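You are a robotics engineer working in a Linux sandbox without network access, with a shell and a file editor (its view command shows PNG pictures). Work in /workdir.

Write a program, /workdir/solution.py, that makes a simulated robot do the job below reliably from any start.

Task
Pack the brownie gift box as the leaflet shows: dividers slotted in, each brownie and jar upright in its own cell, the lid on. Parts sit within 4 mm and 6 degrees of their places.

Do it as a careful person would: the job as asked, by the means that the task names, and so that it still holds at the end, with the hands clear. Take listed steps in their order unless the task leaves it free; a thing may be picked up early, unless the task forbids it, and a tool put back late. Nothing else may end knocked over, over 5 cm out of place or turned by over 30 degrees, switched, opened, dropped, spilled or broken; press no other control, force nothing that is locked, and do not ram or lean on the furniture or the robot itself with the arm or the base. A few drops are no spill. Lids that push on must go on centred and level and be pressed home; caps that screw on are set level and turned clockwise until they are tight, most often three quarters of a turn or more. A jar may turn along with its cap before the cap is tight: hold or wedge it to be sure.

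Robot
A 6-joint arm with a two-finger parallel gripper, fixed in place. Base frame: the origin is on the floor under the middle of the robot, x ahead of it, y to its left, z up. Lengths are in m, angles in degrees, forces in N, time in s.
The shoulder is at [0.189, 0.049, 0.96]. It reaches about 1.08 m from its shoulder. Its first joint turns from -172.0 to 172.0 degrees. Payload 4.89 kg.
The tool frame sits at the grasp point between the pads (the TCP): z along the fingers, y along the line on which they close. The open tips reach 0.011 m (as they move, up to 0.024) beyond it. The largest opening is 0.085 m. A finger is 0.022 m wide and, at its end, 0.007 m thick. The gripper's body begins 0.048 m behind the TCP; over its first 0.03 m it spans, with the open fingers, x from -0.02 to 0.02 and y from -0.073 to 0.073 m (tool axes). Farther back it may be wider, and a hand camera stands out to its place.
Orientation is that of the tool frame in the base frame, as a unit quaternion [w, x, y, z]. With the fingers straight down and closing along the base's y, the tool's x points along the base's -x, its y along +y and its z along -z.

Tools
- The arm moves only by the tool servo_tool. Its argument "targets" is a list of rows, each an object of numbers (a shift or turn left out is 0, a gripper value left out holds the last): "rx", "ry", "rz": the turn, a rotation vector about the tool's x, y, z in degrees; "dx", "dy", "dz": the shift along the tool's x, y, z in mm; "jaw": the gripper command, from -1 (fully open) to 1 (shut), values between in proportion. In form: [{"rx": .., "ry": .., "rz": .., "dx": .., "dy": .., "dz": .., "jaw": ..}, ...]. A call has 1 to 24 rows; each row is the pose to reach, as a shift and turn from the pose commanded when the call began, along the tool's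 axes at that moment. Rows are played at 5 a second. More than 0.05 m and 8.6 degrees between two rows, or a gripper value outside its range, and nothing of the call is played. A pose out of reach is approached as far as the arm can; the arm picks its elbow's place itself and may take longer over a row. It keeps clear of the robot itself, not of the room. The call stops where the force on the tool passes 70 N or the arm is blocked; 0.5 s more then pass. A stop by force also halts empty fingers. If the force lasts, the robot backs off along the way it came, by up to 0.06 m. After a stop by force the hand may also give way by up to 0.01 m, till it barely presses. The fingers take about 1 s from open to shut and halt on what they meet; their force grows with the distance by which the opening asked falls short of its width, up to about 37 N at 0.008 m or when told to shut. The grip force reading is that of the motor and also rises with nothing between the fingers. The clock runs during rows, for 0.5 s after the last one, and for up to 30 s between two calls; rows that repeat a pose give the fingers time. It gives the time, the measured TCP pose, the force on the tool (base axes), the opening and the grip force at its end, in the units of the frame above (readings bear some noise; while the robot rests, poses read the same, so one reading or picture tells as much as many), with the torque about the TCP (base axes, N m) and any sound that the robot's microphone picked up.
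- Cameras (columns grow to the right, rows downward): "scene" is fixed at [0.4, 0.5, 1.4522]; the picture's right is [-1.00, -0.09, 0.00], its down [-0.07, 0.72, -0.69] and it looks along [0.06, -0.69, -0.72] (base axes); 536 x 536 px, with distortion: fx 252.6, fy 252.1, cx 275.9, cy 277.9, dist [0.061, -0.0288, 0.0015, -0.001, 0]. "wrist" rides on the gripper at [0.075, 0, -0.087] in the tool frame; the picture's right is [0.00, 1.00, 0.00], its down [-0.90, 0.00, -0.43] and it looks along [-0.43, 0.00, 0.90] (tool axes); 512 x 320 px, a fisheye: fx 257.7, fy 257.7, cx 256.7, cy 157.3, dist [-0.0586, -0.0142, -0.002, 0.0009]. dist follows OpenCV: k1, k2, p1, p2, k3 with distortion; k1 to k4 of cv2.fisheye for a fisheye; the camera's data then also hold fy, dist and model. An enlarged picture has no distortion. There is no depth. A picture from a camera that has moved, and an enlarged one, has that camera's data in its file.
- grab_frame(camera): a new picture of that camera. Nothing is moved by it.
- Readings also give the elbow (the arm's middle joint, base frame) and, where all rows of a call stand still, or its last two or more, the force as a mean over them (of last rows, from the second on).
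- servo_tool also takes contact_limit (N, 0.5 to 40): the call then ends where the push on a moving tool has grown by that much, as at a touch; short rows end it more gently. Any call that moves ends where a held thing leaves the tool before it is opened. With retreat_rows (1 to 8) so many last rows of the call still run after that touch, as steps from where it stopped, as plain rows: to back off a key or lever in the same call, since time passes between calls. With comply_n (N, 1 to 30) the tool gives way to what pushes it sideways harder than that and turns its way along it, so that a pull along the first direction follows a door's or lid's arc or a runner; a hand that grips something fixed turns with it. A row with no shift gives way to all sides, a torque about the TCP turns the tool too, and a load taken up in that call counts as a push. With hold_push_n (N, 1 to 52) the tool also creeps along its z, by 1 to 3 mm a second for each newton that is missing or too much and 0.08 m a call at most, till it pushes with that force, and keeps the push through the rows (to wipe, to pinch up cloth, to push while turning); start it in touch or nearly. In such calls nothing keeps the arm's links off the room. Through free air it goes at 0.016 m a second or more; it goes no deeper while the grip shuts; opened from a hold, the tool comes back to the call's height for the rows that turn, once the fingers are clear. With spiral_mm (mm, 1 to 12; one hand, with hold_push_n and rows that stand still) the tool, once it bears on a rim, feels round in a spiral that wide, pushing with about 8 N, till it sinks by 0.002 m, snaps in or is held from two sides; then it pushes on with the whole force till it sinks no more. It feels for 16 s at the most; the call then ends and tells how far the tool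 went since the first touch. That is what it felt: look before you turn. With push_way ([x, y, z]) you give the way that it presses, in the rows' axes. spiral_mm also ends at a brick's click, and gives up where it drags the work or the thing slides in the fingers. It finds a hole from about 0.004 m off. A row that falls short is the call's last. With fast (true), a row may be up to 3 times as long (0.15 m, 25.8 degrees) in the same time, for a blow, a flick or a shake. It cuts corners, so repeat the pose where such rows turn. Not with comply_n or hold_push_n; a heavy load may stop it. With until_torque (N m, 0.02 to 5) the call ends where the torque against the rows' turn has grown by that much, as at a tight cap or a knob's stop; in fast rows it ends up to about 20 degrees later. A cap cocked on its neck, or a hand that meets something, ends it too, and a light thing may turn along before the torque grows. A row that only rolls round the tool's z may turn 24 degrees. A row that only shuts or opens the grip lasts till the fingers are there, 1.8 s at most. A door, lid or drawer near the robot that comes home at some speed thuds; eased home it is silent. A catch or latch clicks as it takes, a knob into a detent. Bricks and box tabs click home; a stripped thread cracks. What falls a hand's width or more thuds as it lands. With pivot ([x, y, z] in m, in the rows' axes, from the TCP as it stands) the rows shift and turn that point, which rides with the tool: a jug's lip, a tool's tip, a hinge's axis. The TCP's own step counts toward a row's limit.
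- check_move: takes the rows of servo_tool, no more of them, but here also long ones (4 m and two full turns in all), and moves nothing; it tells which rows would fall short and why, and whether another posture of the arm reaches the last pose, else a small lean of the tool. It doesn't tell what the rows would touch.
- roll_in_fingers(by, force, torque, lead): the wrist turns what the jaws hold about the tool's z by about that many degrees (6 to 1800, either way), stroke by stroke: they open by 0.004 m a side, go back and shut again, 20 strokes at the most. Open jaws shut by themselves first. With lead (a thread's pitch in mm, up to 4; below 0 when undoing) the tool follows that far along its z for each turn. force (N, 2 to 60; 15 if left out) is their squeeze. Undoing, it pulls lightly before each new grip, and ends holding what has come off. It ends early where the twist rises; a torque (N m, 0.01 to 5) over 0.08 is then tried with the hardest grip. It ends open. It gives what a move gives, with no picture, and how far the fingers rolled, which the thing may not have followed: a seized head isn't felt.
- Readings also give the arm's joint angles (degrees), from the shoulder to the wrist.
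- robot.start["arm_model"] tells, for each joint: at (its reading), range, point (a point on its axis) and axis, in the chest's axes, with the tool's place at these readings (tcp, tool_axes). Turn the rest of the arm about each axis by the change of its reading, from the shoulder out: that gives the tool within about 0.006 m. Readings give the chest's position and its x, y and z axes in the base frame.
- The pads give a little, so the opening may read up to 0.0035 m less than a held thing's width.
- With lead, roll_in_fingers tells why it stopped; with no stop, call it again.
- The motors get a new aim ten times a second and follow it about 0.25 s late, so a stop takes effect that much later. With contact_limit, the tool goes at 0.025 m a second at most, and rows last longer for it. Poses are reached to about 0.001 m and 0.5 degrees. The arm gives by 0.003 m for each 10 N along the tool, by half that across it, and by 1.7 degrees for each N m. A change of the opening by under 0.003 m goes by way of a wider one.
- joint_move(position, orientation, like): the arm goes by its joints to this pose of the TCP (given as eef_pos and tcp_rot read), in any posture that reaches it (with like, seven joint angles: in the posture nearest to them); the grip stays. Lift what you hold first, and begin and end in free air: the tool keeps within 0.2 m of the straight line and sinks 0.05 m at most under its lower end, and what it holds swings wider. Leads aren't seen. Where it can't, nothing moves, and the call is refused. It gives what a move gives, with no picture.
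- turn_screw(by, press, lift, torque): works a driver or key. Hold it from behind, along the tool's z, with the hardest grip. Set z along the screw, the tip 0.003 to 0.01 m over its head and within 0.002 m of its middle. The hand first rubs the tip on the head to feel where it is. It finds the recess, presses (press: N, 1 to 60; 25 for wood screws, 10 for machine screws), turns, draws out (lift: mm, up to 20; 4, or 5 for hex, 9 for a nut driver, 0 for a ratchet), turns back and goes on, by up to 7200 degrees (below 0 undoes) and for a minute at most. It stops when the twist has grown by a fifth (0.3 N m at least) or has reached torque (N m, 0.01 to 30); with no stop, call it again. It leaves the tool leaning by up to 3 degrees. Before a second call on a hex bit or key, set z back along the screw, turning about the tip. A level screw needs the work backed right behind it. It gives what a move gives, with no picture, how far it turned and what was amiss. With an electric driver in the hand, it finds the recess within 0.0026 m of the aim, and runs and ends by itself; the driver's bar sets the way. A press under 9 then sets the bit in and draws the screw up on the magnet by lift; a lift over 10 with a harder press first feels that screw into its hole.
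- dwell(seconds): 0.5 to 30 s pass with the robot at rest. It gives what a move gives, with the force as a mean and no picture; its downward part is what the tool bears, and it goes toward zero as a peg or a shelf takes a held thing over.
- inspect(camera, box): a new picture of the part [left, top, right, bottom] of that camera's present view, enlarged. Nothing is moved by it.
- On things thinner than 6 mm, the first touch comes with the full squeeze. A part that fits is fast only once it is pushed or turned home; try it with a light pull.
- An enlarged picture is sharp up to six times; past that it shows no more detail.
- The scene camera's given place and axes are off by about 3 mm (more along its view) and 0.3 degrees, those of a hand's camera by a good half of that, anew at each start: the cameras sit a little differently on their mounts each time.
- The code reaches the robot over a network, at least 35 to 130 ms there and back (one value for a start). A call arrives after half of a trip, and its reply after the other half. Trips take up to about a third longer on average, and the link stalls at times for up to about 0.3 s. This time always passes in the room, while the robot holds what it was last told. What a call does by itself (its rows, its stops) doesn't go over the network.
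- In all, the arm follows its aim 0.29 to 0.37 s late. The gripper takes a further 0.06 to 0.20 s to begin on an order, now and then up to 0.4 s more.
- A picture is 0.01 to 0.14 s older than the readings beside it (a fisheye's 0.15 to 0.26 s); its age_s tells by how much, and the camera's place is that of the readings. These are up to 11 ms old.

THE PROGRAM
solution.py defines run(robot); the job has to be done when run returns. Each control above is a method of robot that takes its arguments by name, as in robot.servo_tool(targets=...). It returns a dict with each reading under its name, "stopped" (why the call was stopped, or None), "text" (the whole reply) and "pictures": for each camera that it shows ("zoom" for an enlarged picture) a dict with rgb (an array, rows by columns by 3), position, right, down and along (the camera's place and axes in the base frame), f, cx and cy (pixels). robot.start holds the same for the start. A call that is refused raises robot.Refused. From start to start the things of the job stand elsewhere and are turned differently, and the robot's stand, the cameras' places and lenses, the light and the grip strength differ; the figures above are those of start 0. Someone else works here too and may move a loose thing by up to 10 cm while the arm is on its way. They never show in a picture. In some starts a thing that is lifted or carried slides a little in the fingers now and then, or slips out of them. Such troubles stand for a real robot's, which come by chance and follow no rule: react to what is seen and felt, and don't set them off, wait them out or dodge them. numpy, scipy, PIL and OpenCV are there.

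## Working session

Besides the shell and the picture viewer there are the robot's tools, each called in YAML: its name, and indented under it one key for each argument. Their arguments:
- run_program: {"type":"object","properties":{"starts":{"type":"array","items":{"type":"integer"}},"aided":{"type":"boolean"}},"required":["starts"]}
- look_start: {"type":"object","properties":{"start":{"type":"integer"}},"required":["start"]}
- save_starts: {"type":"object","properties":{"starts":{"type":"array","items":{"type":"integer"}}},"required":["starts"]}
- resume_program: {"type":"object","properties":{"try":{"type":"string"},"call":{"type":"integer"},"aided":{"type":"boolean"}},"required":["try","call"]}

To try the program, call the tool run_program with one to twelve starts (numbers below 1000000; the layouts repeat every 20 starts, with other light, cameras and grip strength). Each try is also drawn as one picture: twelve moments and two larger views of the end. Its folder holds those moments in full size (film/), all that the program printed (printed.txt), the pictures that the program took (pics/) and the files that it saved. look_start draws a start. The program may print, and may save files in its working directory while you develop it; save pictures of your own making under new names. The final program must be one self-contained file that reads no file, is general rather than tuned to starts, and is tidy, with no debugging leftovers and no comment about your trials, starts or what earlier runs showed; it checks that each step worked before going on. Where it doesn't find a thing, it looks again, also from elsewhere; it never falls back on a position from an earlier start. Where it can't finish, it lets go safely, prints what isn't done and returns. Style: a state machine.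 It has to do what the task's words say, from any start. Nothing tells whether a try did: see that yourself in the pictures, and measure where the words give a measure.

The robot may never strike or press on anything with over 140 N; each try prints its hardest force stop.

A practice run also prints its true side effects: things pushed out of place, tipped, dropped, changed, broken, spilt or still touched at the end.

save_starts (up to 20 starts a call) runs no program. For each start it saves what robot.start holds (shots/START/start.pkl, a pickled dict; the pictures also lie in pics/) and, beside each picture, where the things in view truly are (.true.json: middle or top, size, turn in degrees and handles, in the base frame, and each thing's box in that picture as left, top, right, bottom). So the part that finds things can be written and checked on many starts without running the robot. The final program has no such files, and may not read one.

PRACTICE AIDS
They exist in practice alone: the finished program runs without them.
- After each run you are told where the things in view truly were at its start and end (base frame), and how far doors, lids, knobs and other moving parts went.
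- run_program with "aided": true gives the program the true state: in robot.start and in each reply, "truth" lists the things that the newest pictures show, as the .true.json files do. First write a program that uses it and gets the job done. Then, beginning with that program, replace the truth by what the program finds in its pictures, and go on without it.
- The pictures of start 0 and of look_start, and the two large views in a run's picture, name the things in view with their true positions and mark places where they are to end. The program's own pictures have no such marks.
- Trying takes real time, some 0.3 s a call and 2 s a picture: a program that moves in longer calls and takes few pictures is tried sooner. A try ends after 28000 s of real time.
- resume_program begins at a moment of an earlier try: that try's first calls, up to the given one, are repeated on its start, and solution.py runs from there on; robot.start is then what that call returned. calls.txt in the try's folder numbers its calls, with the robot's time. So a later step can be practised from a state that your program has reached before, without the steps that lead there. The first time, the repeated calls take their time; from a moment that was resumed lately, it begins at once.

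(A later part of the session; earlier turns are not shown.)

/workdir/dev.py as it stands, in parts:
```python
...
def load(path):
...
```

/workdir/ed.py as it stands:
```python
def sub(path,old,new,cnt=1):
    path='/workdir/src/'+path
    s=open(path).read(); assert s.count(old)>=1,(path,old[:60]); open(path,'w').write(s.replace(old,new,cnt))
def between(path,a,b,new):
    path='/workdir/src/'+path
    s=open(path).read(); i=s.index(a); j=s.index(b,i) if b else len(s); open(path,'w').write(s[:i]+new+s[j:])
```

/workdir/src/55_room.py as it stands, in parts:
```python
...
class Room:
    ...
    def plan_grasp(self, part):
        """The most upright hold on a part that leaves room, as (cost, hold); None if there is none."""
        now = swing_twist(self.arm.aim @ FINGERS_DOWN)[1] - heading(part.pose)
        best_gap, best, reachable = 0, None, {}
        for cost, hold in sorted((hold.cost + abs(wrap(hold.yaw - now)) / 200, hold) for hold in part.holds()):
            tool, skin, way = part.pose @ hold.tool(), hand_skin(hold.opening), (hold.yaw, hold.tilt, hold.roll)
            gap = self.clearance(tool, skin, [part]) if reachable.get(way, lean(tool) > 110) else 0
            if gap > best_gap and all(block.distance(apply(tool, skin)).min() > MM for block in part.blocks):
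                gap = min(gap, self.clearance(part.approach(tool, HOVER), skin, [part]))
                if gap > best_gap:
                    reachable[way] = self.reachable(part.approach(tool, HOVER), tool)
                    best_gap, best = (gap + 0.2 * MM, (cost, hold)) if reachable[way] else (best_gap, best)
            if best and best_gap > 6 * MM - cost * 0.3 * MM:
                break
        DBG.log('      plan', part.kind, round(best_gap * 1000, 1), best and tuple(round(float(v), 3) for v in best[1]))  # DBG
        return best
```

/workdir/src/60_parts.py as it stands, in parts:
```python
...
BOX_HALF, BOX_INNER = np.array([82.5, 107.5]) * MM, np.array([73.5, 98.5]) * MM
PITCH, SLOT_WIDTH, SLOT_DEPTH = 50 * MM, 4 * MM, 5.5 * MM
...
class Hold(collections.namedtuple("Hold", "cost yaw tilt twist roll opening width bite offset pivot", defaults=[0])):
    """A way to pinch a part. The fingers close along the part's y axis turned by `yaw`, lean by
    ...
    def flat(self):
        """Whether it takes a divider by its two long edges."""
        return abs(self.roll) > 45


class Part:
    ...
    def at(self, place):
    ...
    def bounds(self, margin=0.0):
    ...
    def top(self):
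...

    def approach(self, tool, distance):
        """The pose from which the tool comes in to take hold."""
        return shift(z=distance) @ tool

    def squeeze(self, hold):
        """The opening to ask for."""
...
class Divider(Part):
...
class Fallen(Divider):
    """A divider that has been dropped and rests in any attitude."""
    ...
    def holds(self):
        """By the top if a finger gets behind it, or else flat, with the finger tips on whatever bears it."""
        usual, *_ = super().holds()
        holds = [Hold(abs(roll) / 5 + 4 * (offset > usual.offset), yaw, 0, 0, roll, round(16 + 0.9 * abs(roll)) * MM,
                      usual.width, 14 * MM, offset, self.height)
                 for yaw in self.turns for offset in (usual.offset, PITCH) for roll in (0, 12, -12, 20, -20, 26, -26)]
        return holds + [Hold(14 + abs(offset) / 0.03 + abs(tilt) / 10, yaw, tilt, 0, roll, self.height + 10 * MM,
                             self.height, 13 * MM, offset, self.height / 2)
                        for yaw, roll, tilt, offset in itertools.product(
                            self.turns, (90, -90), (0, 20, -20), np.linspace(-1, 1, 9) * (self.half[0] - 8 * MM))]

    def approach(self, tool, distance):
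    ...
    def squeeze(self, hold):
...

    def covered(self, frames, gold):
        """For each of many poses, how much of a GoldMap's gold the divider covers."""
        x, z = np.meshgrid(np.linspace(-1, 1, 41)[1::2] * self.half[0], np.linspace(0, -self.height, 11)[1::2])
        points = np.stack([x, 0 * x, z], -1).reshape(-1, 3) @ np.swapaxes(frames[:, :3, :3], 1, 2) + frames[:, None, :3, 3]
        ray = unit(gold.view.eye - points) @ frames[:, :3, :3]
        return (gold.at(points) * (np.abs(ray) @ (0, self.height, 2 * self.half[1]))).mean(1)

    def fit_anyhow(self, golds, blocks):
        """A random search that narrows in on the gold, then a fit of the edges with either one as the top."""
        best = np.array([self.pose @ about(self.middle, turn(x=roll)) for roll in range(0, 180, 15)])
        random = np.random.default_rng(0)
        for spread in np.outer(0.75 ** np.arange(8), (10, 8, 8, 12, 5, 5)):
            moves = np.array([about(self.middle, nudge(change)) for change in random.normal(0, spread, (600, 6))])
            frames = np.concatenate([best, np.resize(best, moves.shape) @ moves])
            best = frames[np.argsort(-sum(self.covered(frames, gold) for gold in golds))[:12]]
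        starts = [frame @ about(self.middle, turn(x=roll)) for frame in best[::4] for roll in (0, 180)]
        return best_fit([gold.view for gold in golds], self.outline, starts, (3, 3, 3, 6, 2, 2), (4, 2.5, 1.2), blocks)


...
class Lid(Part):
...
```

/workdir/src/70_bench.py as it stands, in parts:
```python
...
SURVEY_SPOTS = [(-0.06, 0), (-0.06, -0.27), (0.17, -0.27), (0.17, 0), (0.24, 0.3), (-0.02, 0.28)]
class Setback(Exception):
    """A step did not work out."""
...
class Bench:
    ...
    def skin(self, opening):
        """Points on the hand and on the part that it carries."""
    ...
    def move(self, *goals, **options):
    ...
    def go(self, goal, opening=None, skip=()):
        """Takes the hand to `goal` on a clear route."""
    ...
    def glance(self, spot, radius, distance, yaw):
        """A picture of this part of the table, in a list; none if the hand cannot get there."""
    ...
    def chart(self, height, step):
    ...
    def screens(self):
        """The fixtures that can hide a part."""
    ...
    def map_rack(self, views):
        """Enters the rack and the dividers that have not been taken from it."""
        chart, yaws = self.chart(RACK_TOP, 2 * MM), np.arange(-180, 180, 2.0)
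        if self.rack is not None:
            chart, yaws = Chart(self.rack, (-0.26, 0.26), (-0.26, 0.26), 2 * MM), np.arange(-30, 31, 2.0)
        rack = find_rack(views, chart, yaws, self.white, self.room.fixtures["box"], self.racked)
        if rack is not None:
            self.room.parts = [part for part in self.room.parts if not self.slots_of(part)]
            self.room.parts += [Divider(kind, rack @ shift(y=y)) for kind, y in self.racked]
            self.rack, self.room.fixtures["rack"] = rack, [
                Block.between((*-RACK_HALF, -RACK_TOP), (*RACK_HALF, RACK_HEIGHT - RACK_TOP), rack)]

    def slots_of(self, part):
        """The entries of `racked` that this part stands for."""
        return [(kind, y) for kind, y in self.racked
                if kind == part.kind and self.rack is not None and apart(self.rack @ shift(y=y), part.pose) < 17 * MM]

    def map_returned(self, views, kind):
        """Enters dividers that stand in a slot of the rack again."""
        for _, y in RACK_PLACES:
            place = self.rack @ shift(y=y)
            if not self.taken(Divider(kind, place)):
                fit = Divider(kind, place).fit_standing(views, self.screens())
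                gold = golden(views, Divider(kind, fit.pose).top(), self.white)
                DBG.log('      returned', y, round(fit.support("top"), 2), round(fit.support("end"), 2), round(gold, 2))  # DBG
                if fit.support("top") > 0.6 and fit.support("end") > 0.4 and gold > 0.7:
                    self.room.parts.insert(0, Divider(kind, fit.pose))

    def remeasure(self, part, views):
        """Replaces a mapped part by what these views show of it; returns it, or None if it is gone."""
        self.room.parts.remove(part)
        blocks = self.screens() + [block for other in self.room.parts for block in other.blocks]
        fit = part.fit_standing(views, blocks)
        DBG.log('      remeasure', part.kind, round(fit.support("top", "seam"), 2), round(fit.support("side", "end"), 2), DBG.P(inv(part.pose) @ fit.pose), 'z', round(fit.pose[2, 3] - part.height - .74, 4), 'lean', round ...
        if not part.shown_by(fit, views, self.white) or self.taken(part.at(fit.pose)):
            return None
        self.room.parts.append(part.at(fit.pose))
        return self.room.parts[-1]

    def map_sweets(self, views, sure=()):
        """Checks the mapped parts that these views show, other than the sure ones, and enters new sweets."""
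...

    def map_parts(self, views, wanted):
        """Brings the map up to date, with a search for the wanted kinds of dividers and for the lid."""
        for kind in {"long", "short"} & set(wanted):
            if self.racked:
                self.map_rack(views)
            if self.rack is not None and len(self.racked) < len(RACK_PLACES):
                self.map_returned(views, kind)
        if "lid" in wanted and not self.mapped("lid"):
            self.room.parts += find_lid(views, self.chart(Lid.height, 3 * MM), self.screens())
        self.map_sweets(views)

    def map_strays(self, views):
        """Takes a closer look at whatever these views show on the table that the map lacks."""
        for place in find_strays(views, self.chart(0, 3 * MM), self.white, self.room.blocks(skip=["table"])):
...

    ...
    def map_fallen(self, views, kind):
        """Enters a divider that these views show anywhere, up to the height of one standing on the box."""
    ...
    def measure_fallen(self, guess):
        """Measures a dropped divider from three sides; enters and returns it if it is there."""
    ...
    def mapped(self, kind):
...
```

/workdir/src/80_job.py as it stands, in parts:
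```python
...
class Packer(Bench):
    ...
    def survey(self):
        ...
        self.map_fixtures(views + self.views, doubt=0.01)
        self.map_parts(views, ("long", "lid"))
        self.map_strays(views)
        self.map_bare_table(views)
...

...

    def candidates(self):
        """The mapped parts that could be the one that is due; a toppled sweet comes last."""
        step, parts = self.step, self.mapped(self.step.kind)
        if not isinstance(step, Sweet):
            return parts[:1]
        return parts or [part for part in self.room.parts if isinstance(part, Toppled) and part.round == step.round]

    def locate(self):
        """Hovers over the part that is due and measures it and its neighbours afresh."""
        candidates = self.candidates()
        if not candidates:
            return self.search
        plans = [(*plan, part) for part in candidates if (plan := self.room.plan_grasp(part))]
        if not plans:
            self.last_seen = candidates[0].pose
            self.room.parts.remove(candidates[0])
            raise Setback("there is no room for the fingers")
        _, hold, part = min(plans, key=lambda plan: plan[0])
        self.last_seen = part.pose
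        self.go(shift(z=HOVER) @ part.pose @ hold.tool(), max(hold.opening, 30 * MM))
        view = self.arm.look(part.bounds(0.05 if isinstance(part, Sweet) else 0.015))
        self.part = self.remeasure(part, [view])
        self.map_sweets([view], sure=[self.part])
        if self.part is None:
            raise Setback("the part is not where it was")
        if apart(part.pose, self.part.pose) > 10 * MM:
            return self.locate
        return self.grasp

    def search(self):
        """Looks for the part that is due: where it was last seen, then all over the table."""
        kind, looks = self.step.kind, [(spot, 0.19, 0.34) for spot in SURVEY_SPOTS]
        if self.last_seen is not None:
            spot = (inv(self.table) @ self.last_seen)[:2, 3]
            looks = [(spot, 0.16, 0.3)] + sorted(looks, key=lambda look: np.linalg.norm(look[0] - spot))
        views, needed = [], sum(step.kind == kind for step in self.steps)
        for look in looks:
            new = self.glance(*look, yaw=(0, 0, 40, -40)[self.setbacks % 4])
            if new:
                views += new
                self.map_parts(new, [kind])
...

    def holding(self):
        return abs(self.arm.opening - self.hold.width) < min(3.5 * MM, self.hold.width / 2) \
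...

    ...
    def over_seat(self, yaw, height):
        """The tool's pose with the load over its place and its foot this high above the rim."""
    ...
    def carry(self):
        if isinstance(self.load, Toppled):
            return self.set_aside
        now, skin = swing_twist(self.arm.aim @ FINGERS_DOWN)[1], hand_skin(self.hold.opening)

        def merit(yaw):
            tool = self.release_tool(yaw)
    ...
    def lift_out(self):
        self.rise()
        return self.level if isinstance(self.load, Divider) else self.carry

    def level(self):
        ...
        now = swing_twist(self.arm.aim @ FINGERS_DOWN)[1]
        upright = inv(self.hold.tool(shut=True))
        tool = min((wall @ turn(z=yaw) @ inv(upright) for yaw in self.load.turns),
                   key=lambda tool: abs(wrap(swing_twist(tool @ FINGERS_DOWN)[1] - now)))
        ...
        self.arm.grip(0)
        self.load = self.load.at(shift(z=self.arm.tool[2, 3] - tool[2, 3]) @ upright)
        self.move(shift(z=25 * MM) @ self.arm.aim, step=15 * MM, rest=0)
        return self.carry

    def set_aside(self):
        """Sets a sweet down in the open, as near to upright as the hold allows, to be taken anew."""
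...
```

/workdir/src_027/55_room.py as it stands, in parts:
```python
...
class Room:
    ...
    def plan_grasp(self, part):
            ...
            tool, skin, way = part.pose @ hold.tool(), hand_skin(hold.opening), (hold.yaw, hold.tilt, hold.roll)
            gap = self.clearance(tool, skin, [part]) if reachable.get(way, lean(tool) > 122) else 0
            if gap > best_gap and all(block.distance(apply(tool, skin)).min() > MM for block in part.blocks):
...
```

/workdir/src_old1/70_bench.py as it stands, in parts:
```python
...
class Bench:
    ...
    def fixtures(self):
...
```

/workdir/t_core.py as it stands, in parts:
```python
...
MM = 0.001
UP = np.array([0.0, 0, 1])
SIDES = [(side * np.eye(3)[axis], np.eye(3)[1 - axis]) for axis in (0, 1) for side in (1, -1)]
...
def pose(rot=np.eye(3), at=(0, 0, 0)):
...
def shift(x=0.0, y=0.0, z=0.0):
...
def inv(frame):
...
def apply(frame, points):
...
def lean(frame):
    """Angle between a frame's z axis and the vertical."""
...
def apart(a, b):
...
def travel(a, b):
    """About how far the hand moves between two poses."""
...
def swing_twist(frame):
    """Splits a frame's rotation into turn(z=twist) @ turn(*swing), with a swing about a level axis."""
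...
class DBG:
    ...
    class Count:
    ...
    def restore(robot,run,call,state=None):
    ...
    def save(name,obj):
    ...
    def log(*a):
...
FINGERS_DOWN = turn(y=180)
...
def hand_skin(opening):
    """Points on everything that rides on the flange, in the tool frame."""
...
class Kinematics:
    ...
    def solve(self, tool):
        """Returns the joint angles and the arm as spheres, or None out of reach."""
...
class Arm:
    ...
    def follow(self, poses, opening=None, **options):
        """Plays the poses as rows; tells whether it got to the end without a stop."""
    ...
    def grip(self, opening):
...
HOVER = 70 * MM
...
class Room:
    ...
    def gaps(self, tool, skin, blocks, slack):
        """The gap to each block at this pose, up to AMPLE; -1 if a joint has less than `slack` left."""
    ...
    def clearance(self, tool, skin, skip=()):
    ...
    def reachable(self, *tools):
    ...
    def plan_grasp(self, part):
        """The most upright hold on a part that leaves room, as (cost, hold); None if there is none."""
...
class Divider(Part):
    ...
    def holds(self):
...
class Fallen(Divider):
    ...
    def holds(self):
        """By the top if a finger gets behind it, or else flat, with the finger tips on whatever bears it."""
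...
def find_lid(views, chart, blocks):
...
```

View /workdir/v/a.png

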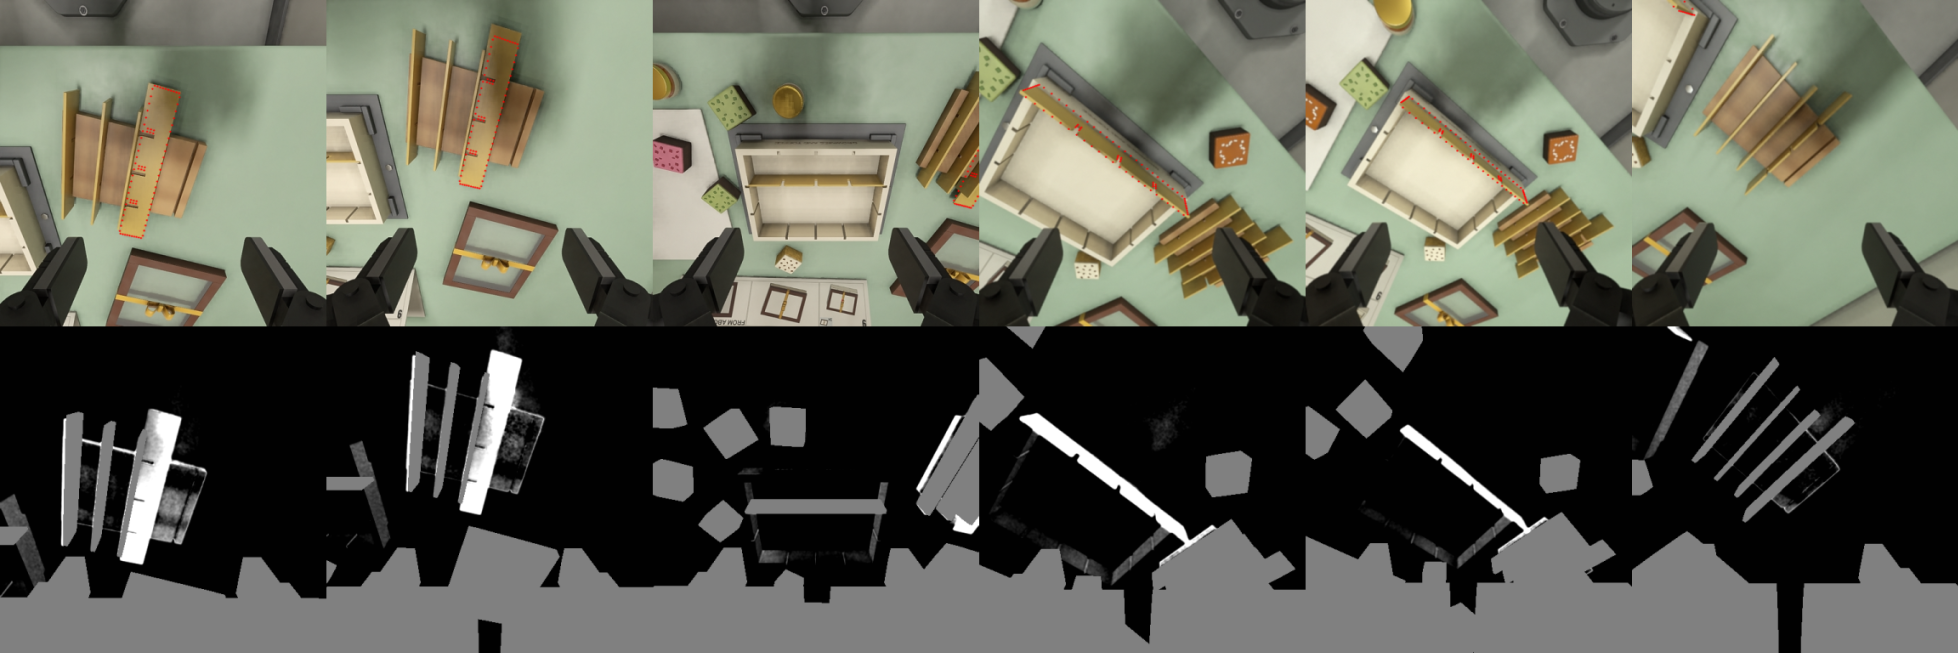

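```bash
cd /workdir && python - <<'EOF'
from ed import *
between('60_parts.py','    def covered(','    def fit_anyhow(','''    def covered(self, frames, gold):
        """For each of many poses, how much of a GoldMap's gold the divider would cover."""
        x, z = np.meshgrid(np.linspace(-1, 1, 41)[1::2] * self.half[0], np.linspace(0, -self.height, 15)[1::2])
        points = np.array([apply(frame, np.stack([x, 0 * x, z], -1).reshape(-1, 3)) for frame in frames])
        ray = (gold.view.eye - points) @ frames[:, :3, :3]
        area = np.abs(ray) @ (0, self.height, 2 * self.half[1]) / np.linalg.norm(ray, axis=-1) ** 3
        return (gold.at(points) * area).sum(1)

''')
# bench: the rack from all views so far, strays
between('70_bench.py','    def map_returned(','    def remeasure(','')
between('70_bench.py','    def map_parts(','    def map_strays(','''    def map_lid(self, views):
        if not self.mapped("lid"):
            self.room.parts += find_lid(views, self.chart(Lid.height, 3 * MM), self.screens())

''')
sub('70_bench.py','''        """Enters the rack and the dividers that have not been taken from it."""
''','''        """Enters the rack and the dividers that have not been taken from it."""
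        if not self.racked:
            return
''')
sub('70_bench.py','''        return [(kind, y) for kind, y in self.racked
                if kind == part.kind and self.rack is not None and apart(self.rack @ shift(y=y), part.pose) < 17 * MM]
''','''        return [(kind, y) for kind, y in self.racked if kind == part.kind and self.rack is not None
                and type(part) is Divider and apart(self.rack @ shift(y=y), part.pose) < 17 * MM]
''')
sub('80_job.py','''        self.map_parts(views, ("long", "lid"))
''','''        self.map_rack(views)
        self.map_lid(views)
        self.map_sweets(views)
''')
between('80_job.py','    def candidates(','    def holding(','''    def candidates(self):
        """The mapped parts that could be the one that is due; a toppled sweet comes last."""
        step, parts = self.step, self.mapped(self.step.kind)
        if not isinstance(step, Sweet):
            return parts[:1 + any(isinstance(part, Fallen) for part in parts)]
        return parts or [part for part in self.room.parts if isinstance(part, Toppled) and part.round == step.round]

    def locate(self):
        """Hovers over the part that is due and measures it and its neighbours afresh."""
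        candidates = self.candidates()
        if not candidates:
            return self.search
        plans = [(*plan, part) for part in candidates if (plan := self.room.plan_grasp(part))]
        if not plans:
            self.last_seen = candidates[0].pose
            self.room.parts.remove(candidates[0])
            raise Setback("there is no room for the fingers")
        _, hold, part = min(plans, key=lambda plan: (not isinstance(plan[2], Fallen), plan[0]))
        self.last_seen = part.pose
        if isinstance(part, Fallen):
            self.room.parts.remove(part)
            self.part = self.measure_fallen(part)
        else:
            self.go(part.approach(part.pose @ hold.tool(), HOVER), max(hold.opening, 30 * MM))
            view = self.arm.look(part.bounds(0.05 if isinstance(part, Sweet) else 0.015))
            self.part = self.remeasure(part, [view])
            self.map_sweets([view], sure=[self.part])
        if self.part is None:
            raise Setback("the part is not where it was")
        return self.locate if apart(part.pose, self.part.pose) > 10 * MM else self.grasp

    def search(self):
        """Looks for the part that is due: where it was last seen, then all over the table."""
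        step, looks = self.step, [(spot, 0.19, 0.34) for spot in SURVEY_SPOTS]
        if self.last_seen is not None:
            spot = (inv(self.table) @ self.last_seen)[:2, 3]
            looks = [(spot, 0.16, 0.3)] + sorted(looks, key=lambda look: np.linalg.norm(look[0] - spot))
        views, needed = [], sum(other.kind == step.kind for other in self.steps)
        for look in looks:
            new = self.glance(*look, yaw=(0, 0, 40, -40)[self.setbacks % 4])
            views += new
            if new and isinstance(step, Divider):
                self.map_rack(views)
            elif new and isinstance(step, Lid):
                self.map_lid(new)
            self.map_sweets(new)
            if len(self.mapped(step.kind)) >= needed:
                return self.locate
        if views and isinstance(step, Divider):
            self.map_fallen(views, step.kind)
        if views:
            self.map_strays(views)
        if not self.candidates():
            raise Setback("the part is nowhere to be seen")
        return self.locate

    def grasp(self):
        plan = self.room.plan_grasp(self.part)
        if plan is None:
            raise Setback("there is no room for the fingers")
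        self.hold = hold = plan[1]
        tool = self.part.pose @ hold.tool()
        if isinstance(self.part, Fallen):
            self.go(self.part.approach(tool, HOVER), hold.opening)
        self.go(self.part.approach(tool, 25 * MM), hold.opening, skip=[self.part])
        self.move(tool, contact_limit=6)
        if hold.flat:
            self.arm.move(tool @ shift(z=11 * MM), step=2 * MM, contact_limit=3)
        self.arm.grip(self.part.squeeze(hold))
        if not self.holding():
            raise Setback("the fingers did not close on the part")
        self.room.parts.remove(self.part)
        self.pressed = False
        self.part = self.part.at(tool @ inv(hold.tool(shut=True)))
        x, _, z = (inv(self.arm.tool) @ tool)[:3, 3]
        self.load = self.part.at(shift(x, 0, z) @ inv(hold.tool(shut=True)))
        self.racked = [slot for slot in self.racked if slot not in self.slots_of(self.part)]
        self.move(shift(z=20 * MM) @ self.arm.aim, shift(z=HOVER) @ self.arm.aim, step=25 * MM, rest=0)
        return self.carry

''')
sub('80_job.py','''        if isinstance(self.load, Toppled):
            return self.set_aside
''','''        if isinstance(self.load, Toppled):
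            return self.set_aside
        if isinstance(self.load, Fallen):
            return self.lay_on_wall if self.hold.flat else self.level
''')
sub('80_job.py','''        return self.level if isinstance(self.load, Divider) else self.carry
''','''        return self.level if type(self.load) is Divider else self.carry
''')
sub('80_job.py','''        upright = inv(self.hold.tool(shut=True))
''','''        self.hold = self.hold._replace(roll=0, bite=18 * MM)
        upright = inv(self.hold.tool(shut=True))
''')
sub('80_job.py','''        self.load = self.load.at(shift(z=self.arm.tool[2, 3] - tool[2, 3]) @ upright)
''','''        self.load = Divider(self.load.kind, shift(z=self.arm.tool[2, 3] - tool[2, 3]) @ upright)
''')
sub('80_job.py','''    def set_aside(self):''','''    def lay_on_wall(self):
        """Lays a flat divider on a wall of the box with its top edge standing out, for a finger to get under."""
        face = UP * np.sign((self.arm.tool @ self.load.pose)[2, 1])
        for slide, (out, along) in itertools.product((0, 15 * MM, -15 * MM), SIDES):
            edge = out * (*BOX_HALF + 14 * MM, 0) + along * slide + UP * self.load.half[1]
            part = self.load.at(self.box @ pose(np.column_stack([np.cross(face, out), face, out]), edge))
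            tool, plan = part.pose @ inv(self.load.pose), self.room.plan_grasp(part)
            if plan and not plan[1].flat and self.room.reachable(shift(z=HOVER) @ tool, tool) \\
                    and self.room.clearance(tool, self.skin(self.hold.opening), ["box"]) > 5 * MM:
                self.part = part
                return self.put_back
        raise Setback("there is no room to turn the divider up")

    def set_aside(self):''')
EOF
./build.sh; python t_fa.py 028_start90 86 "range(19,26)" "(19,20,21)";  python t_fa.py 028_start81 78 "range(17,24)" "(17,18,20)" v/b.png
cat > t_sc.py <<'EOF'
from dev import *; from t_core import *
import re,time
DBG.log=lambda *a:0; DBG.save=lambda *a:0
seen=set()
for run in sorted(glob.glob('runs/0[12]*_start*'),reverse=True):
    n=int(run.split('start')[1])%20
    try:
        L=open(run+'/log.txt').read(); call=int(re.search(r'locate long #(\d+)',L).group(1))
        if n in seen: continue
        p,_=DBG.restore(None,run[5:],call)
    except Exception as e: continue
    seen.add(n); p.arm.reaches=lambda *a:True; out_=[]; t=time.time()
    for kind in('long','short'):
        for out,along in SIDES:
            edge = out * (*BOX_HALF + 14 * MM, 0) + UP * .0015
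            part = Fallen(kind,p.box @ pose(np.column_stack([np.cross(UP, out), UP, out]), edge))
            plan=p.room.plan_grasp(part)
            if plan and not plan[1].flat:
                tool=part.pose@plan[1].tool(); a=p.arm.kinematics.solve(tool)[0]
                out_.append(f'{plan[1].roll:3d}/{plan[1].offset*1000:2.0f}/{p.room.clearance(tool,hand_skin(plan[1].opening))*1000:.0f}')
            else: out_.append('   -    ')
        out_.append('|')
    print(f'{n:2d}',*out_,round(time.time()-t,1))
EOF
python t_sc.py
```

```text
      fallen 1.14 [489.3 235.1 756.5] [  0.    0.  164.2]
1.6478345394134521
2.3982112407684326 [0.9, 0.83, 0.92] [482.7 217.7 758.7] [ -13.8 -113.2  125.8] 84.00884142705303
      fallen 0.73 [ 630.7 -144.9  800.7] [-0.   0.  92.2]
1.5575675964355469
2.326040506362915 [0.79, 0.92, 0.53] [ 632.6 -140.4  817.9] [-0.2 -0.1 90.6] 0.20525434972167156
15    -        -     -26/25/8    -     |    -        -      26/ 0/4    -     | 0.1
14    -        -     -26/25/8    -     |    -        -        -        -     | 0.1
12    -        -        -        -     |    -        -        -        -     | 0.1
11    -        -        -        -     |    -        -        -        -     | 0.1
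10    -        -     -26/25/8    -     |    -        -      26/ 0/3    -     | 0.1
 9    -        -     -26/50/2    -     |    -        -     -26/50/2    -     | 0.1
 8    -        -        -        -     |    -        -        -        -     | 0.1
 6    -        -        -        -     |    -        -        -        -     | 0.1
 1    -      26/25/8    -        -     |    -      26/ 0/8    -        -     | 0.1
17    -        -        -        -     |    -        -        -        -     | 0.1
 0    -        -        -        -     |    -        -        -        -     | 0.1
 3    -        -     -20/50/5    -     |    -        -     -20/50/5    -     | 0.1
 7    -        -     -26/50/8    -     |    -        -     -26/50/8    -     | 0.1
 5    -        -      26/50/3    -     |    -        -      26/50/3    -     | 0.1
 2    -        -     -26/50/6    -     |    -        -     -26/50/6    -     | 0.1
13    -        -     -26/25/8    -     |    -        -      26/ 0/7    -     | 0.1
 4    -        -        -        -     |    -        -        -        -     | 0.1
19    -        -        -        -     |    -        -        -        -     | 0.1
18    -        -     -26/50/2    -     |    -        -     -26/50/2    -     | 0.1
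```

```bash
cd /workdir && cat > t_sc2.py <<'EOF'
from dev import *; from t_core import *
import re,time
DBG.log=lambda *a:0; DBG.save=lambda *a:0
seen=set()
for run in sorted(glob.glob('runs/0[12]*_start*'),reverse=True):
    n=int(run.split('start')[1])%20
    try:
        L=open(run+'/log.txt').read(); call=int(re.search(r'locate long #(\d+)',L).group(1))
        if n in seen: continue
        p,_=DBG.restore(None,run[5:],call)
    except Exception as e: continue
    if not seen: print(p.arm.kinematics.range)
    seen.add(n); out_=[]
    names=[(k if isinstance(k,str) else k.kind,b) for k,own in [*p.room.fixtures.items(),*((q,q.blocks) for q in p.room.parts)] for b in own]
    for out,along in SIDES:
        edge = out * (*BOX_HALF + 14 * MM, 0) + UP * .0015
        part = Fallen('short',p.box @ pose(np.column_stack([np.cross(UP, out), UP, out]), edge))
        for h in part.holds():
            tool=part.pose@h.tool()
            if abs(h.roll)==26 and h.offset==0 and lean(tool)>110:
                s=p.arm.kinematics.solve(tool)
                if s is None: out_.append('noIK'.ljust(14)); continue
                room=np.minimum(s[0]-p.arm.kinematics.range[:,0],p.arm.kinematics.range[:,1]-s[0]); room[2]=99
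                if room.min()<12: out_.append(f'j{room.argmin()} {s[0][room.argmin()]:.0f}'.ljust(14)); continue
                g=p.room.gaps(tool,hand_skin(h.opening),[b for _,b in names],-99)[1:]
                out_.append(f'{names[g.argmin()][0][:7]} {g.min()*1000:.0f}'.ljust(14))
        out_.append('|')
    print(f'{n:2d}',*out_)
EOF
python t_sc2.py
```

```text
[[-170.  170.]
 [ -95.  112.]
 [   0.    0.]
 [   2.  164.]
 [ -66.  273.]
 [-170.  170.]
 [-175.  175.]]
15 noIK           noIK           | raspber 1      raspber 1      | short 4        short 4        | pistach -8     pistach -8     |
14 leaflet -28    leaflet -28    | j3 161         j3 161         | short 1        short 1        | box 8          box 8          |
12 leaflet -53    leaflet -53    | noIK           noIK           | short -1       short -1       | pistach 0      pistach 0      |
11 noIK           noIK           | box 8          box 8          | j6 -177        short -1       | toffee -0      toffee -0      |
10 leaflet -40    leaflet -40    | j4 295         j4 295         | short 3        short 3        | pistach -8     pistach -8     |
 9 noIK           noIK           | box 8          box 8          | short -1       short -1       | blondie -4     blondie -4     |
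 8 noIK           noIK           | box 8          box 8          | j6 -165        short 1        | walls 6        walls 6        |
 6 noIK           noIK           | toffee 4       toffee 4       | j6 -175        short 0        | raspber 7      raspber 7      |
 1 noIK           noIK           | box 8          box 8          | j6 -167        short -1       | toffee -5      toffee -5      |
17 noIK           noIK           | j4 276         j4 276         | short -1       short -1       | walls -1       walls -1       |
 0 leaflet -40    leaflet -40    | j4 296         j4 296         | short 1        short 1        | walls 6        walls 6        |
 3 leaflet -45    leaflet -45    | j3 169         j3 169         | short 1        short 1        | toffee -7      toffee -7      |
 7 leaflet -26    leaflet -26    | noIK           noIK           | short 1        short 1        | pistach -7     pistach -7     |
 5 leaflet -33    leaflet -33    | j3 161         j3 161         | short 0        short 0        | blondie -4     blondie -4     |
 2 noIK           noIK           | j4 269         j4 269         | short -0       short -0       | walls 6        walls 6        |
13 noIK           noIK           | j4 268         j4 268         | short 7        short 7        | walls 4        walls 4        |
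 4 noIK           noIK           | j4 263         j4 263         | short 1        short 1        | walls -7       walls -7       |
19 noIK           noIK           | j3 152         j3 152         | j6 -164        short 1        | raspber -7     raspber -7     |
18 noIK           noIK           | j4 264         j4 264         | short -0       short -0       | jar -9         jar -9         |
```

```bash
cd /workdir && python - <<'EOF'
from ed import *
sub('60_parts.py','return abs(self.roll) > 45','return abs(self.roll) == 90')
sub('55_room.py','lean(tool) > 110','lean(tool) > 122')
between('60_parts.py','''        """By the top if a finger''','''    def approach(self, tool, distance):
        return tool @''','''        """By the top if a finger gets behind it, or else flat, by its two long edges."""
        usual, *_ = super().holds()
        holds = [Hold(abs(roll) / 10 + 4 * (offset > usual.offset), yaw, 0, 0, roll, round(16 + 0.3 * abs(roll)) * MM,
                      usual.width, 20 * MM, offset, 15 * MM)
                 for yaw, offset, side, slant in itertools.product(
                     self.turns, (usual.offset, PITCH), (1, -1), (0, 15, 30, 45, 52)) for roll in [side * slant]]
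        return holds + [Hold(12 + abs(offset) / 0.03 + abs(tilt) / 10, yaw, tilt, 0, roll, self.height + 10 * MM,
                             self.height, 13 * MM, offset, self.height / 2)
                        for yaw, roll, tilt, offset in itertools.product(
                            self.turns, (90, -90), (0, 20, -20), np.linspace(-1, 1, 9) * (self.half[0] - 8 * MM))]

    def snug(self, hold):
        """Where the open fingers go last: down to whatever bears the divider, or up, raising its top."""
        return hold._replace(bite=24 * MM) if hold.flat else hold._replace(bite=16 * MM, pivot=self.height)

''')
sub('80_job.py','''        if hold.flat:
            self.arm.move(tool @ shift(z=11 * MM), step=2 * MM, contact_limit=3)
''','''        if isinstance(self.part, Fallen):
            self.arm.move(self.part.pose @ self.part.snug(hold).tool(), step=2 * MM, contact_limit=3)
''')
EOF
./build.sh; python t_sc.py
```

```text
15  52/50/8  52/25/5  45/25/6 -52/25/8 |  52/50/8  52/ 0/8  45/ 0/6 -52/ 0/8 | 0.1
14  45/25/6    -      45/25/6 -45/25/6 |  45/ 0/6    -      45/ 0/6 -45/ 0/6 | 0.1
12  45/25/6    -      52/25/8 -45/25/6 |  45/ 0/6    -      45/ 0/5 -45/ 0/5 | 0.1
11  45/25/6  52/25/6  45/25/6  45/25/6 | -52/ 0/5  52/ 0/8  45/ 0/6  45/50/6 | 0.1
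10  45/25/6    -     -45/25/6 -52/25/6 |  45/ 0/6    -      45/ 0/6 -45/50/6 | 0.1
 9  52/50/8  52/25/8  45/25/6 -45/25/6 |  52/50/8  52/ 0/8  45/ 0/6 -45/ 0/6 | 0.1
 8    -      45/25/6  45/25/6 -45/25/6 |    -     -45/ 0/6  45/ 0/6 -45/ 0/6 | 0.1
 6    -     -45/25/6  45/25/5 -45/25/6 |    -     -45/ 0/6  45/ 0/6 -45/ 0/6 | 0.1
 1    -      45/25/6  52/25/8  45/25/6 |    -      45/ 0/6  52/ 0/8 -45/ 0/6 | 0.1
17 -45/25/6    -      45/25/6 -45/25/6 | -45/ 0/6    -      45/ 0/6 -45/ 0/6 | 0.1
 0  45/25/6    -      45/25/6 -45/25/6 |  45/ 0/6    -      45/ 0/6 -45/ 0/6 | 0.1
 3 -45/25/6    -      45/25/6 -45/25/5 | -45/ 0/6    -      45/ 0/6 -45/ 0/4 | 0.1
 7  45/25/6    -      52/25/8 -45/25/5 |  45/ 0/6    -      52/ 0/8 -45/ 0/5 | 0.1
 5 -45/25/6    -      45/25/6 -45/25/6 | -45/ 0/6    -      45/ 0/6 -45/ 0/5 | 0.1
 2 -45/25/6    -      52/25/8 -45/25/6 | -45/ 0/6    -      52/ 0/8 -45/ 0/6 | 0.1
13 -45/25/6    -      52/25/8 -45/25/6 | -45/ 0/6    -      45/ 0/6 -45/ 0/6 | 0.1
 4  52/25/8 -52/25/8  45/25/6 -45/25/6 |  52/ 0/8 -52/ 0/8  45/ 0/6 -45/ 0/6 | 0.1
19 -45/25/6  52/50/8  45/25/6 -45/25/5 | -45/ 0/6  52/50/8  45/ 0/6 -45/ 0/5 | 0.1
18  52/25/8 -52/25/8  45/25/5 -52/25/8 |  52/50/8 -52/ 0/8  45/ 0/6 -52/ 0/7 | 0.1
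```

```bash
cd /workdir && python - <<'EOF'
from ed import *
sub('80_job.py','itertools.product((0, 15 * MM, -15 * MM), SIDES):','itertools.product((0, 15 * MM, -15 * MM), SIDES[::-1]):')
EOF
cat > main_drop.py <<'EOF'


class Stager(Packer):
    """Practice only: lets each part of the chosen kinds go once, somewhere on its way."""
    staged = ()
    def carry(self):
        n = len(self.done)
        if n not in self.staged and type(self.load) is Divider:
            self.staged += (n,)
            rng = np.random.default_rng(int(abs(self.box[0, 3]) * 1e7) + n)
            share = 0 if rng.random() < 0.35 else rng.uniform(0.1, 1)
            now = swing_twist(self.arm.aim @ FINGERS_DOWN)[1]
            goal = min((self.over_seat(y, 25 * MM) for y in (0, 180)), key=lambda t: travel(t, self.arm.aim))
            line = self.arm.line(self.arm.aim, goal)
            if share:
                self.arm.follow(line[:max(2, int(share * len(line)))])
            else:
                self.arm.move(shift(z=-rng.uniform(0, .035)) @ self.arm.aim)
            self.arm.grip(rng.uniform(5, 9) * MM)
            DBG.log('STAGED', n, round(share, 2))
            raise Setback("staged drop")
        return super().carry()
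    def locate(self):
        if len(self.done) >= 5:
            return self.finish
        return super().locate()


def run(robot):
    DBG.save('start', robot.start); robot = DBG.Count(robot)
    packer = Stager(robot)
    packer.run(packer.find_box)
EOF
./build.sh main_drop.py
```

```text
(no output)
```

run_program:
  starts: [90,81,3]
  aided: true

```text
start 90: the program ran to its end; ended at 637 s after 504 calls; force stops 0; side effects: none; picture: runs/029_start90/film.png
truly, at the start (base frame, m): long gold divider middle [0.502, 0.288, 0.762], turned -14.0 degrees; long gold divider middle [0.493, 0.254, 0.762], turned -14.0 degrees; short gold divider middle [0.484, 0.219, 0.762], turned -14.0 degrees; short gold divider middle [0.475, 0.184, 0.762], turned -14.0 degrees; short gold divider middle [0.466, 0.149, 0.762], turned -14.0 degrees; toffee sauce jar middle [0.423, -0.075, 0.757], turned -71.0 degrees; toffee sauce jar middle [0.401, -0.237, 0.757], turned 17.0 degrees; toffee brownie middle [0.53, -0.348, 0.761], turned -173.0 degrees; toffee brownie middle [0.719, -0.408, 0.761], turned 174.0 degrees; toffee brownie middle [0.401, -0.349, 0.755], turned 79.0 degrees; toffee brownie middle [0.477, -0.453, 0.758], turned 146.0 degrees; pistachio brownie middle [0.565, -0.194, 0.761], turned 37.0 degrees; pistachio brownie middle [0.432, -0.15, 0.757], turned -151.0 degrees; raspberry brownie middle [0.601, -0.364, 0.761], turned 4.0 degrees; raspberry brownie middle [0.495, -0.25, 0.761], turned 74.0 degrees; blondie middle [0.624, -0.457, 0.755], turned 101.0 degrees
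truly, at the end (base frame, m): long gold divider middle [0.534, -0.041, 0.765], turned -90.0 degrees; long gold divider middle [0.584, -0.042, 0.765], turned -90.0 degrees; short gold divider middle [0.518, 0.105, 0.752], turned -3.0 degrees; short gold divider middle [0.474, 0.181, 0.762], turned -15.0 degrees; short gold divider middle [0.465, 0.146, 0.762], turned -15.0 degrees; toffee sauce jar middle [0.423, -0.075, 0.757], turned -71.0 degrees; toffee sauce jar middle [0.401, -0.237, 0.757], turned 17.0 degrees; toffee brownie middle [0.53, -0.348, 0.761], turned -173.0 degrees; toffee brownie middle [0.719, -0.408, 0.761], turned 174.0 degrees; toffee brownie middle [0.401, -0.349, 0.755], turned 79.0 degrees; toffee brownie middle [0.477, -0.453, 0.758], turned 146.0 degrees; pistachio brownie middle [0.565, -0.194, 0.761], turned 37.0 degrees; pistachio brownie middle [0.432, -0.15, 0.757], turned -151.0 degrees; raspberry brownie middle [0.601, -0.364, 0.761], turned 4.0 degrees; raspberry brownie middle [0.495, -0.25, 0.761], turned 74.0 degrees; blondie middle [0.624, -0.457, 0.755], turned 101.0 degrees
Not done: short divider, short divider, short divider, jar, jar, toffee brownie, toffee brownie, toffee brownie, toffee brownie, pistachio brownie, pistachio brownie, raspberry brownie, raspberry brownie, blondie, blondie, lid

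start 81: the program ran to its end; ended at 854 s after 592 calls; force stops 0; side effects: none; picture: runs/029_start81/film.png
truly, at the start (base frame, m): long gold divider middle [0.682, 0.172, 0.762], turned -5.0 degrees; long gold divider middle [0.679, 0.136, 0.762], turned -5.0 degrees; short gold divider middle [0.676, 0.101, 0.762], turned -5.0 degrees; short gold divider middle [0.673, 0.065, 0.762], turned -5.0 degrees; short gold divider middle [0.669, 0.029, 0.762], turned -5.0 degrees; toffee sauce jar middle [0.694, -0.498, 0.763], turned 4.0 degrees; toffee sauce jar middle [0.572, -0.303, 0.76], turned 134.0 degrees; toffee brownie middle [0.731, -0.337, 0.761], turned 180.0 degrees; toffee brownie middle [0.536, -0.473, 0.755], turned 115.0 degrees; toffee brownie middle [0.55, -0.033, 0.755], turned 139.0 degrees; toffee brownie middle [0.772, -0.569, 0.755], turned -94.0 degrees; pistachio brownie middle [0.659, -0.294, 0.76], turned -104.0 degrees; pistachio brownie middle [0.854, -0.378, 0.761], turned -39.0 degrees; raspberry brownie middle [0.716, -0.425, 0.761], turned 84.0 degrees; raspberry brownie middle [0.952, -0.54, 0.755], turned 85.0 degrees; blondie middle [0.847, -0.048, 0.755], turned -143.0 degrees
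truly, at the end (base frame, m): long gold divider middle [0.686, -0.141, 0.765], turned -90.0 degrees; long gold divider middle [0.736, -0.141, 0.765], turned -90.0 degrees; short gold divider middle [0.711, -0.091, 0.765], turned 180.0 degrees; short gold divider middle [0.71, -0.191, 0.765], turned -180.0 degrees; short gold divider middle [0.711, -0.141, 0.765], turned -180.0 degrees; toffee sauce jar middle [0.694, -0.498, 0.763], turned 4.0 degrees; toffee sauce jar middle [0.572, -0.303, 0.76], turned 134.0 degrees; toffee brownie middle [0.731, -0.337, 0.761], turned 180.0 degrees; toffee brownie middle [0.536, -0.473, 0.755], turned 115.0 degrees; toffee brownie middle [0.55, -0.033, 0.755], turned 139.0 degrees; toffee brownie middle [0.772, -0.569, 0.755], turned -94.0 degrees; pistachio brownie middle [0.659, -0.294, 0.76], turned -104.0 degrees; pistachio brownie middle [0.854, -0.378, 0.761], turned -39.0 degrees; raspberry brownie middle [0.716, -0.425, 0.761], turned 84.0 degrees; raspberry brownie middle [0.952, -0.54, 0.755], turned 85.0 degrees; blondie middle [0.847, -0.048, 0.755], turned -143.0 degrees
The box is packed and its lid is on.

start 3: the program ran to its end; ended at 780 s after 582 calls; force stops 0; side effects: none; picture: runs/029_start3/film.png
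truly, at the start (base frame, m): long gold divider middle [0.525, -0.156, 0.762], turned -59.0 degrees; long gold divider middle [0.494, -0.175, 0.762], turned -59.0 degrees; short gold divider middle [0.463, -0.193, 0.762], turned -59.0 degrees; short gold divider middle [0.432, -0.212, 0.762], turned -59.0 degrees; short gold divider middle [0.401, -0.23, 0.762], turned -59.0 degrees; toffee sauce jar middle [0.104, -0.397, 0.757], turned -53.0 degrees; toffee sauce jar middle [0.076, -0.568, 0.763], turned -157.0 degrees; toffee brownie middle [0.022, -0.661, 0.761], turned 13.0 degrees; toffee brownie middle [0.059, -0.749, 0.759], turned 26.0 degrees; toffee brownie middle [-0.096, -0.575, 0.755], turned -96.0 degrees; toffee brownie middle [0.163, -0.546, 0.761], turned 86.0 degrees; pistachio brownie middle [0.029, -0.481, 0.758], turned 108.0 degrees; pistachio brownie middle [0.201, -0.896, 0.755], turned -152.0 degrees; raspberry brownie middle [-0.052, -0.519, 0.755], turned 149.0 degrees; raspberry brownie middle [0.321, -0.613, 0.755], turned 144.0 degrees; blondie middle [0.236, -0.709, 0.761], turned -80.0 degrees
truly, at the end (base frame, m): long gold divider middle [0.281, -0.406, 0.765], turned -135.0 degrees; long gold divider middle [0.316, -0.442, 0.765], turned -135.0 degrees; short gold divider middle [0.299, -0.424, 0.765], turned 135.0 degrees; short gold divider middle [0.263, -0.459, 0.765], turned 135.0 degrees; short gold divider middle [0.334, -0.389, 0.765], turned 135.0 degrees; toffee sauce jar middle [0.104, -0.397, 0.757], turned -53.0 degrees; toffee sauce jar middle [0.076, -0.568, 0.763], turned -157.0 degrees; toffee brownie middle [0.022, -0.661, 0.761], turned 13.0 degrees; toffee brownie middle [0.059, -0.749, 0.759], turned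 26.0 degrees; toffee brownie middle [-0.096, -0.575, 0.755], turned -96.0 degrees; toffee brownie middle [0.163, -0.546, 0.761], turned 86.0 degrees; pistachio brownie middle [0.029, -0.481, 0.758], turned 108.0 degrees; pistachio brownie middle [0.201, -0.896, 0.755], turned -152.0 degrees; raspberry brownie middle [-0.052, -0.519, 0.755], turned 149.0 degrees; raspberry brownie middle [0.321, -0.613, 0.755], turned 144.0 degrees; blondie middle [0.236, -0.709, 0.761], turned -80.0 degrees
The box is packed and its lid is on.
```

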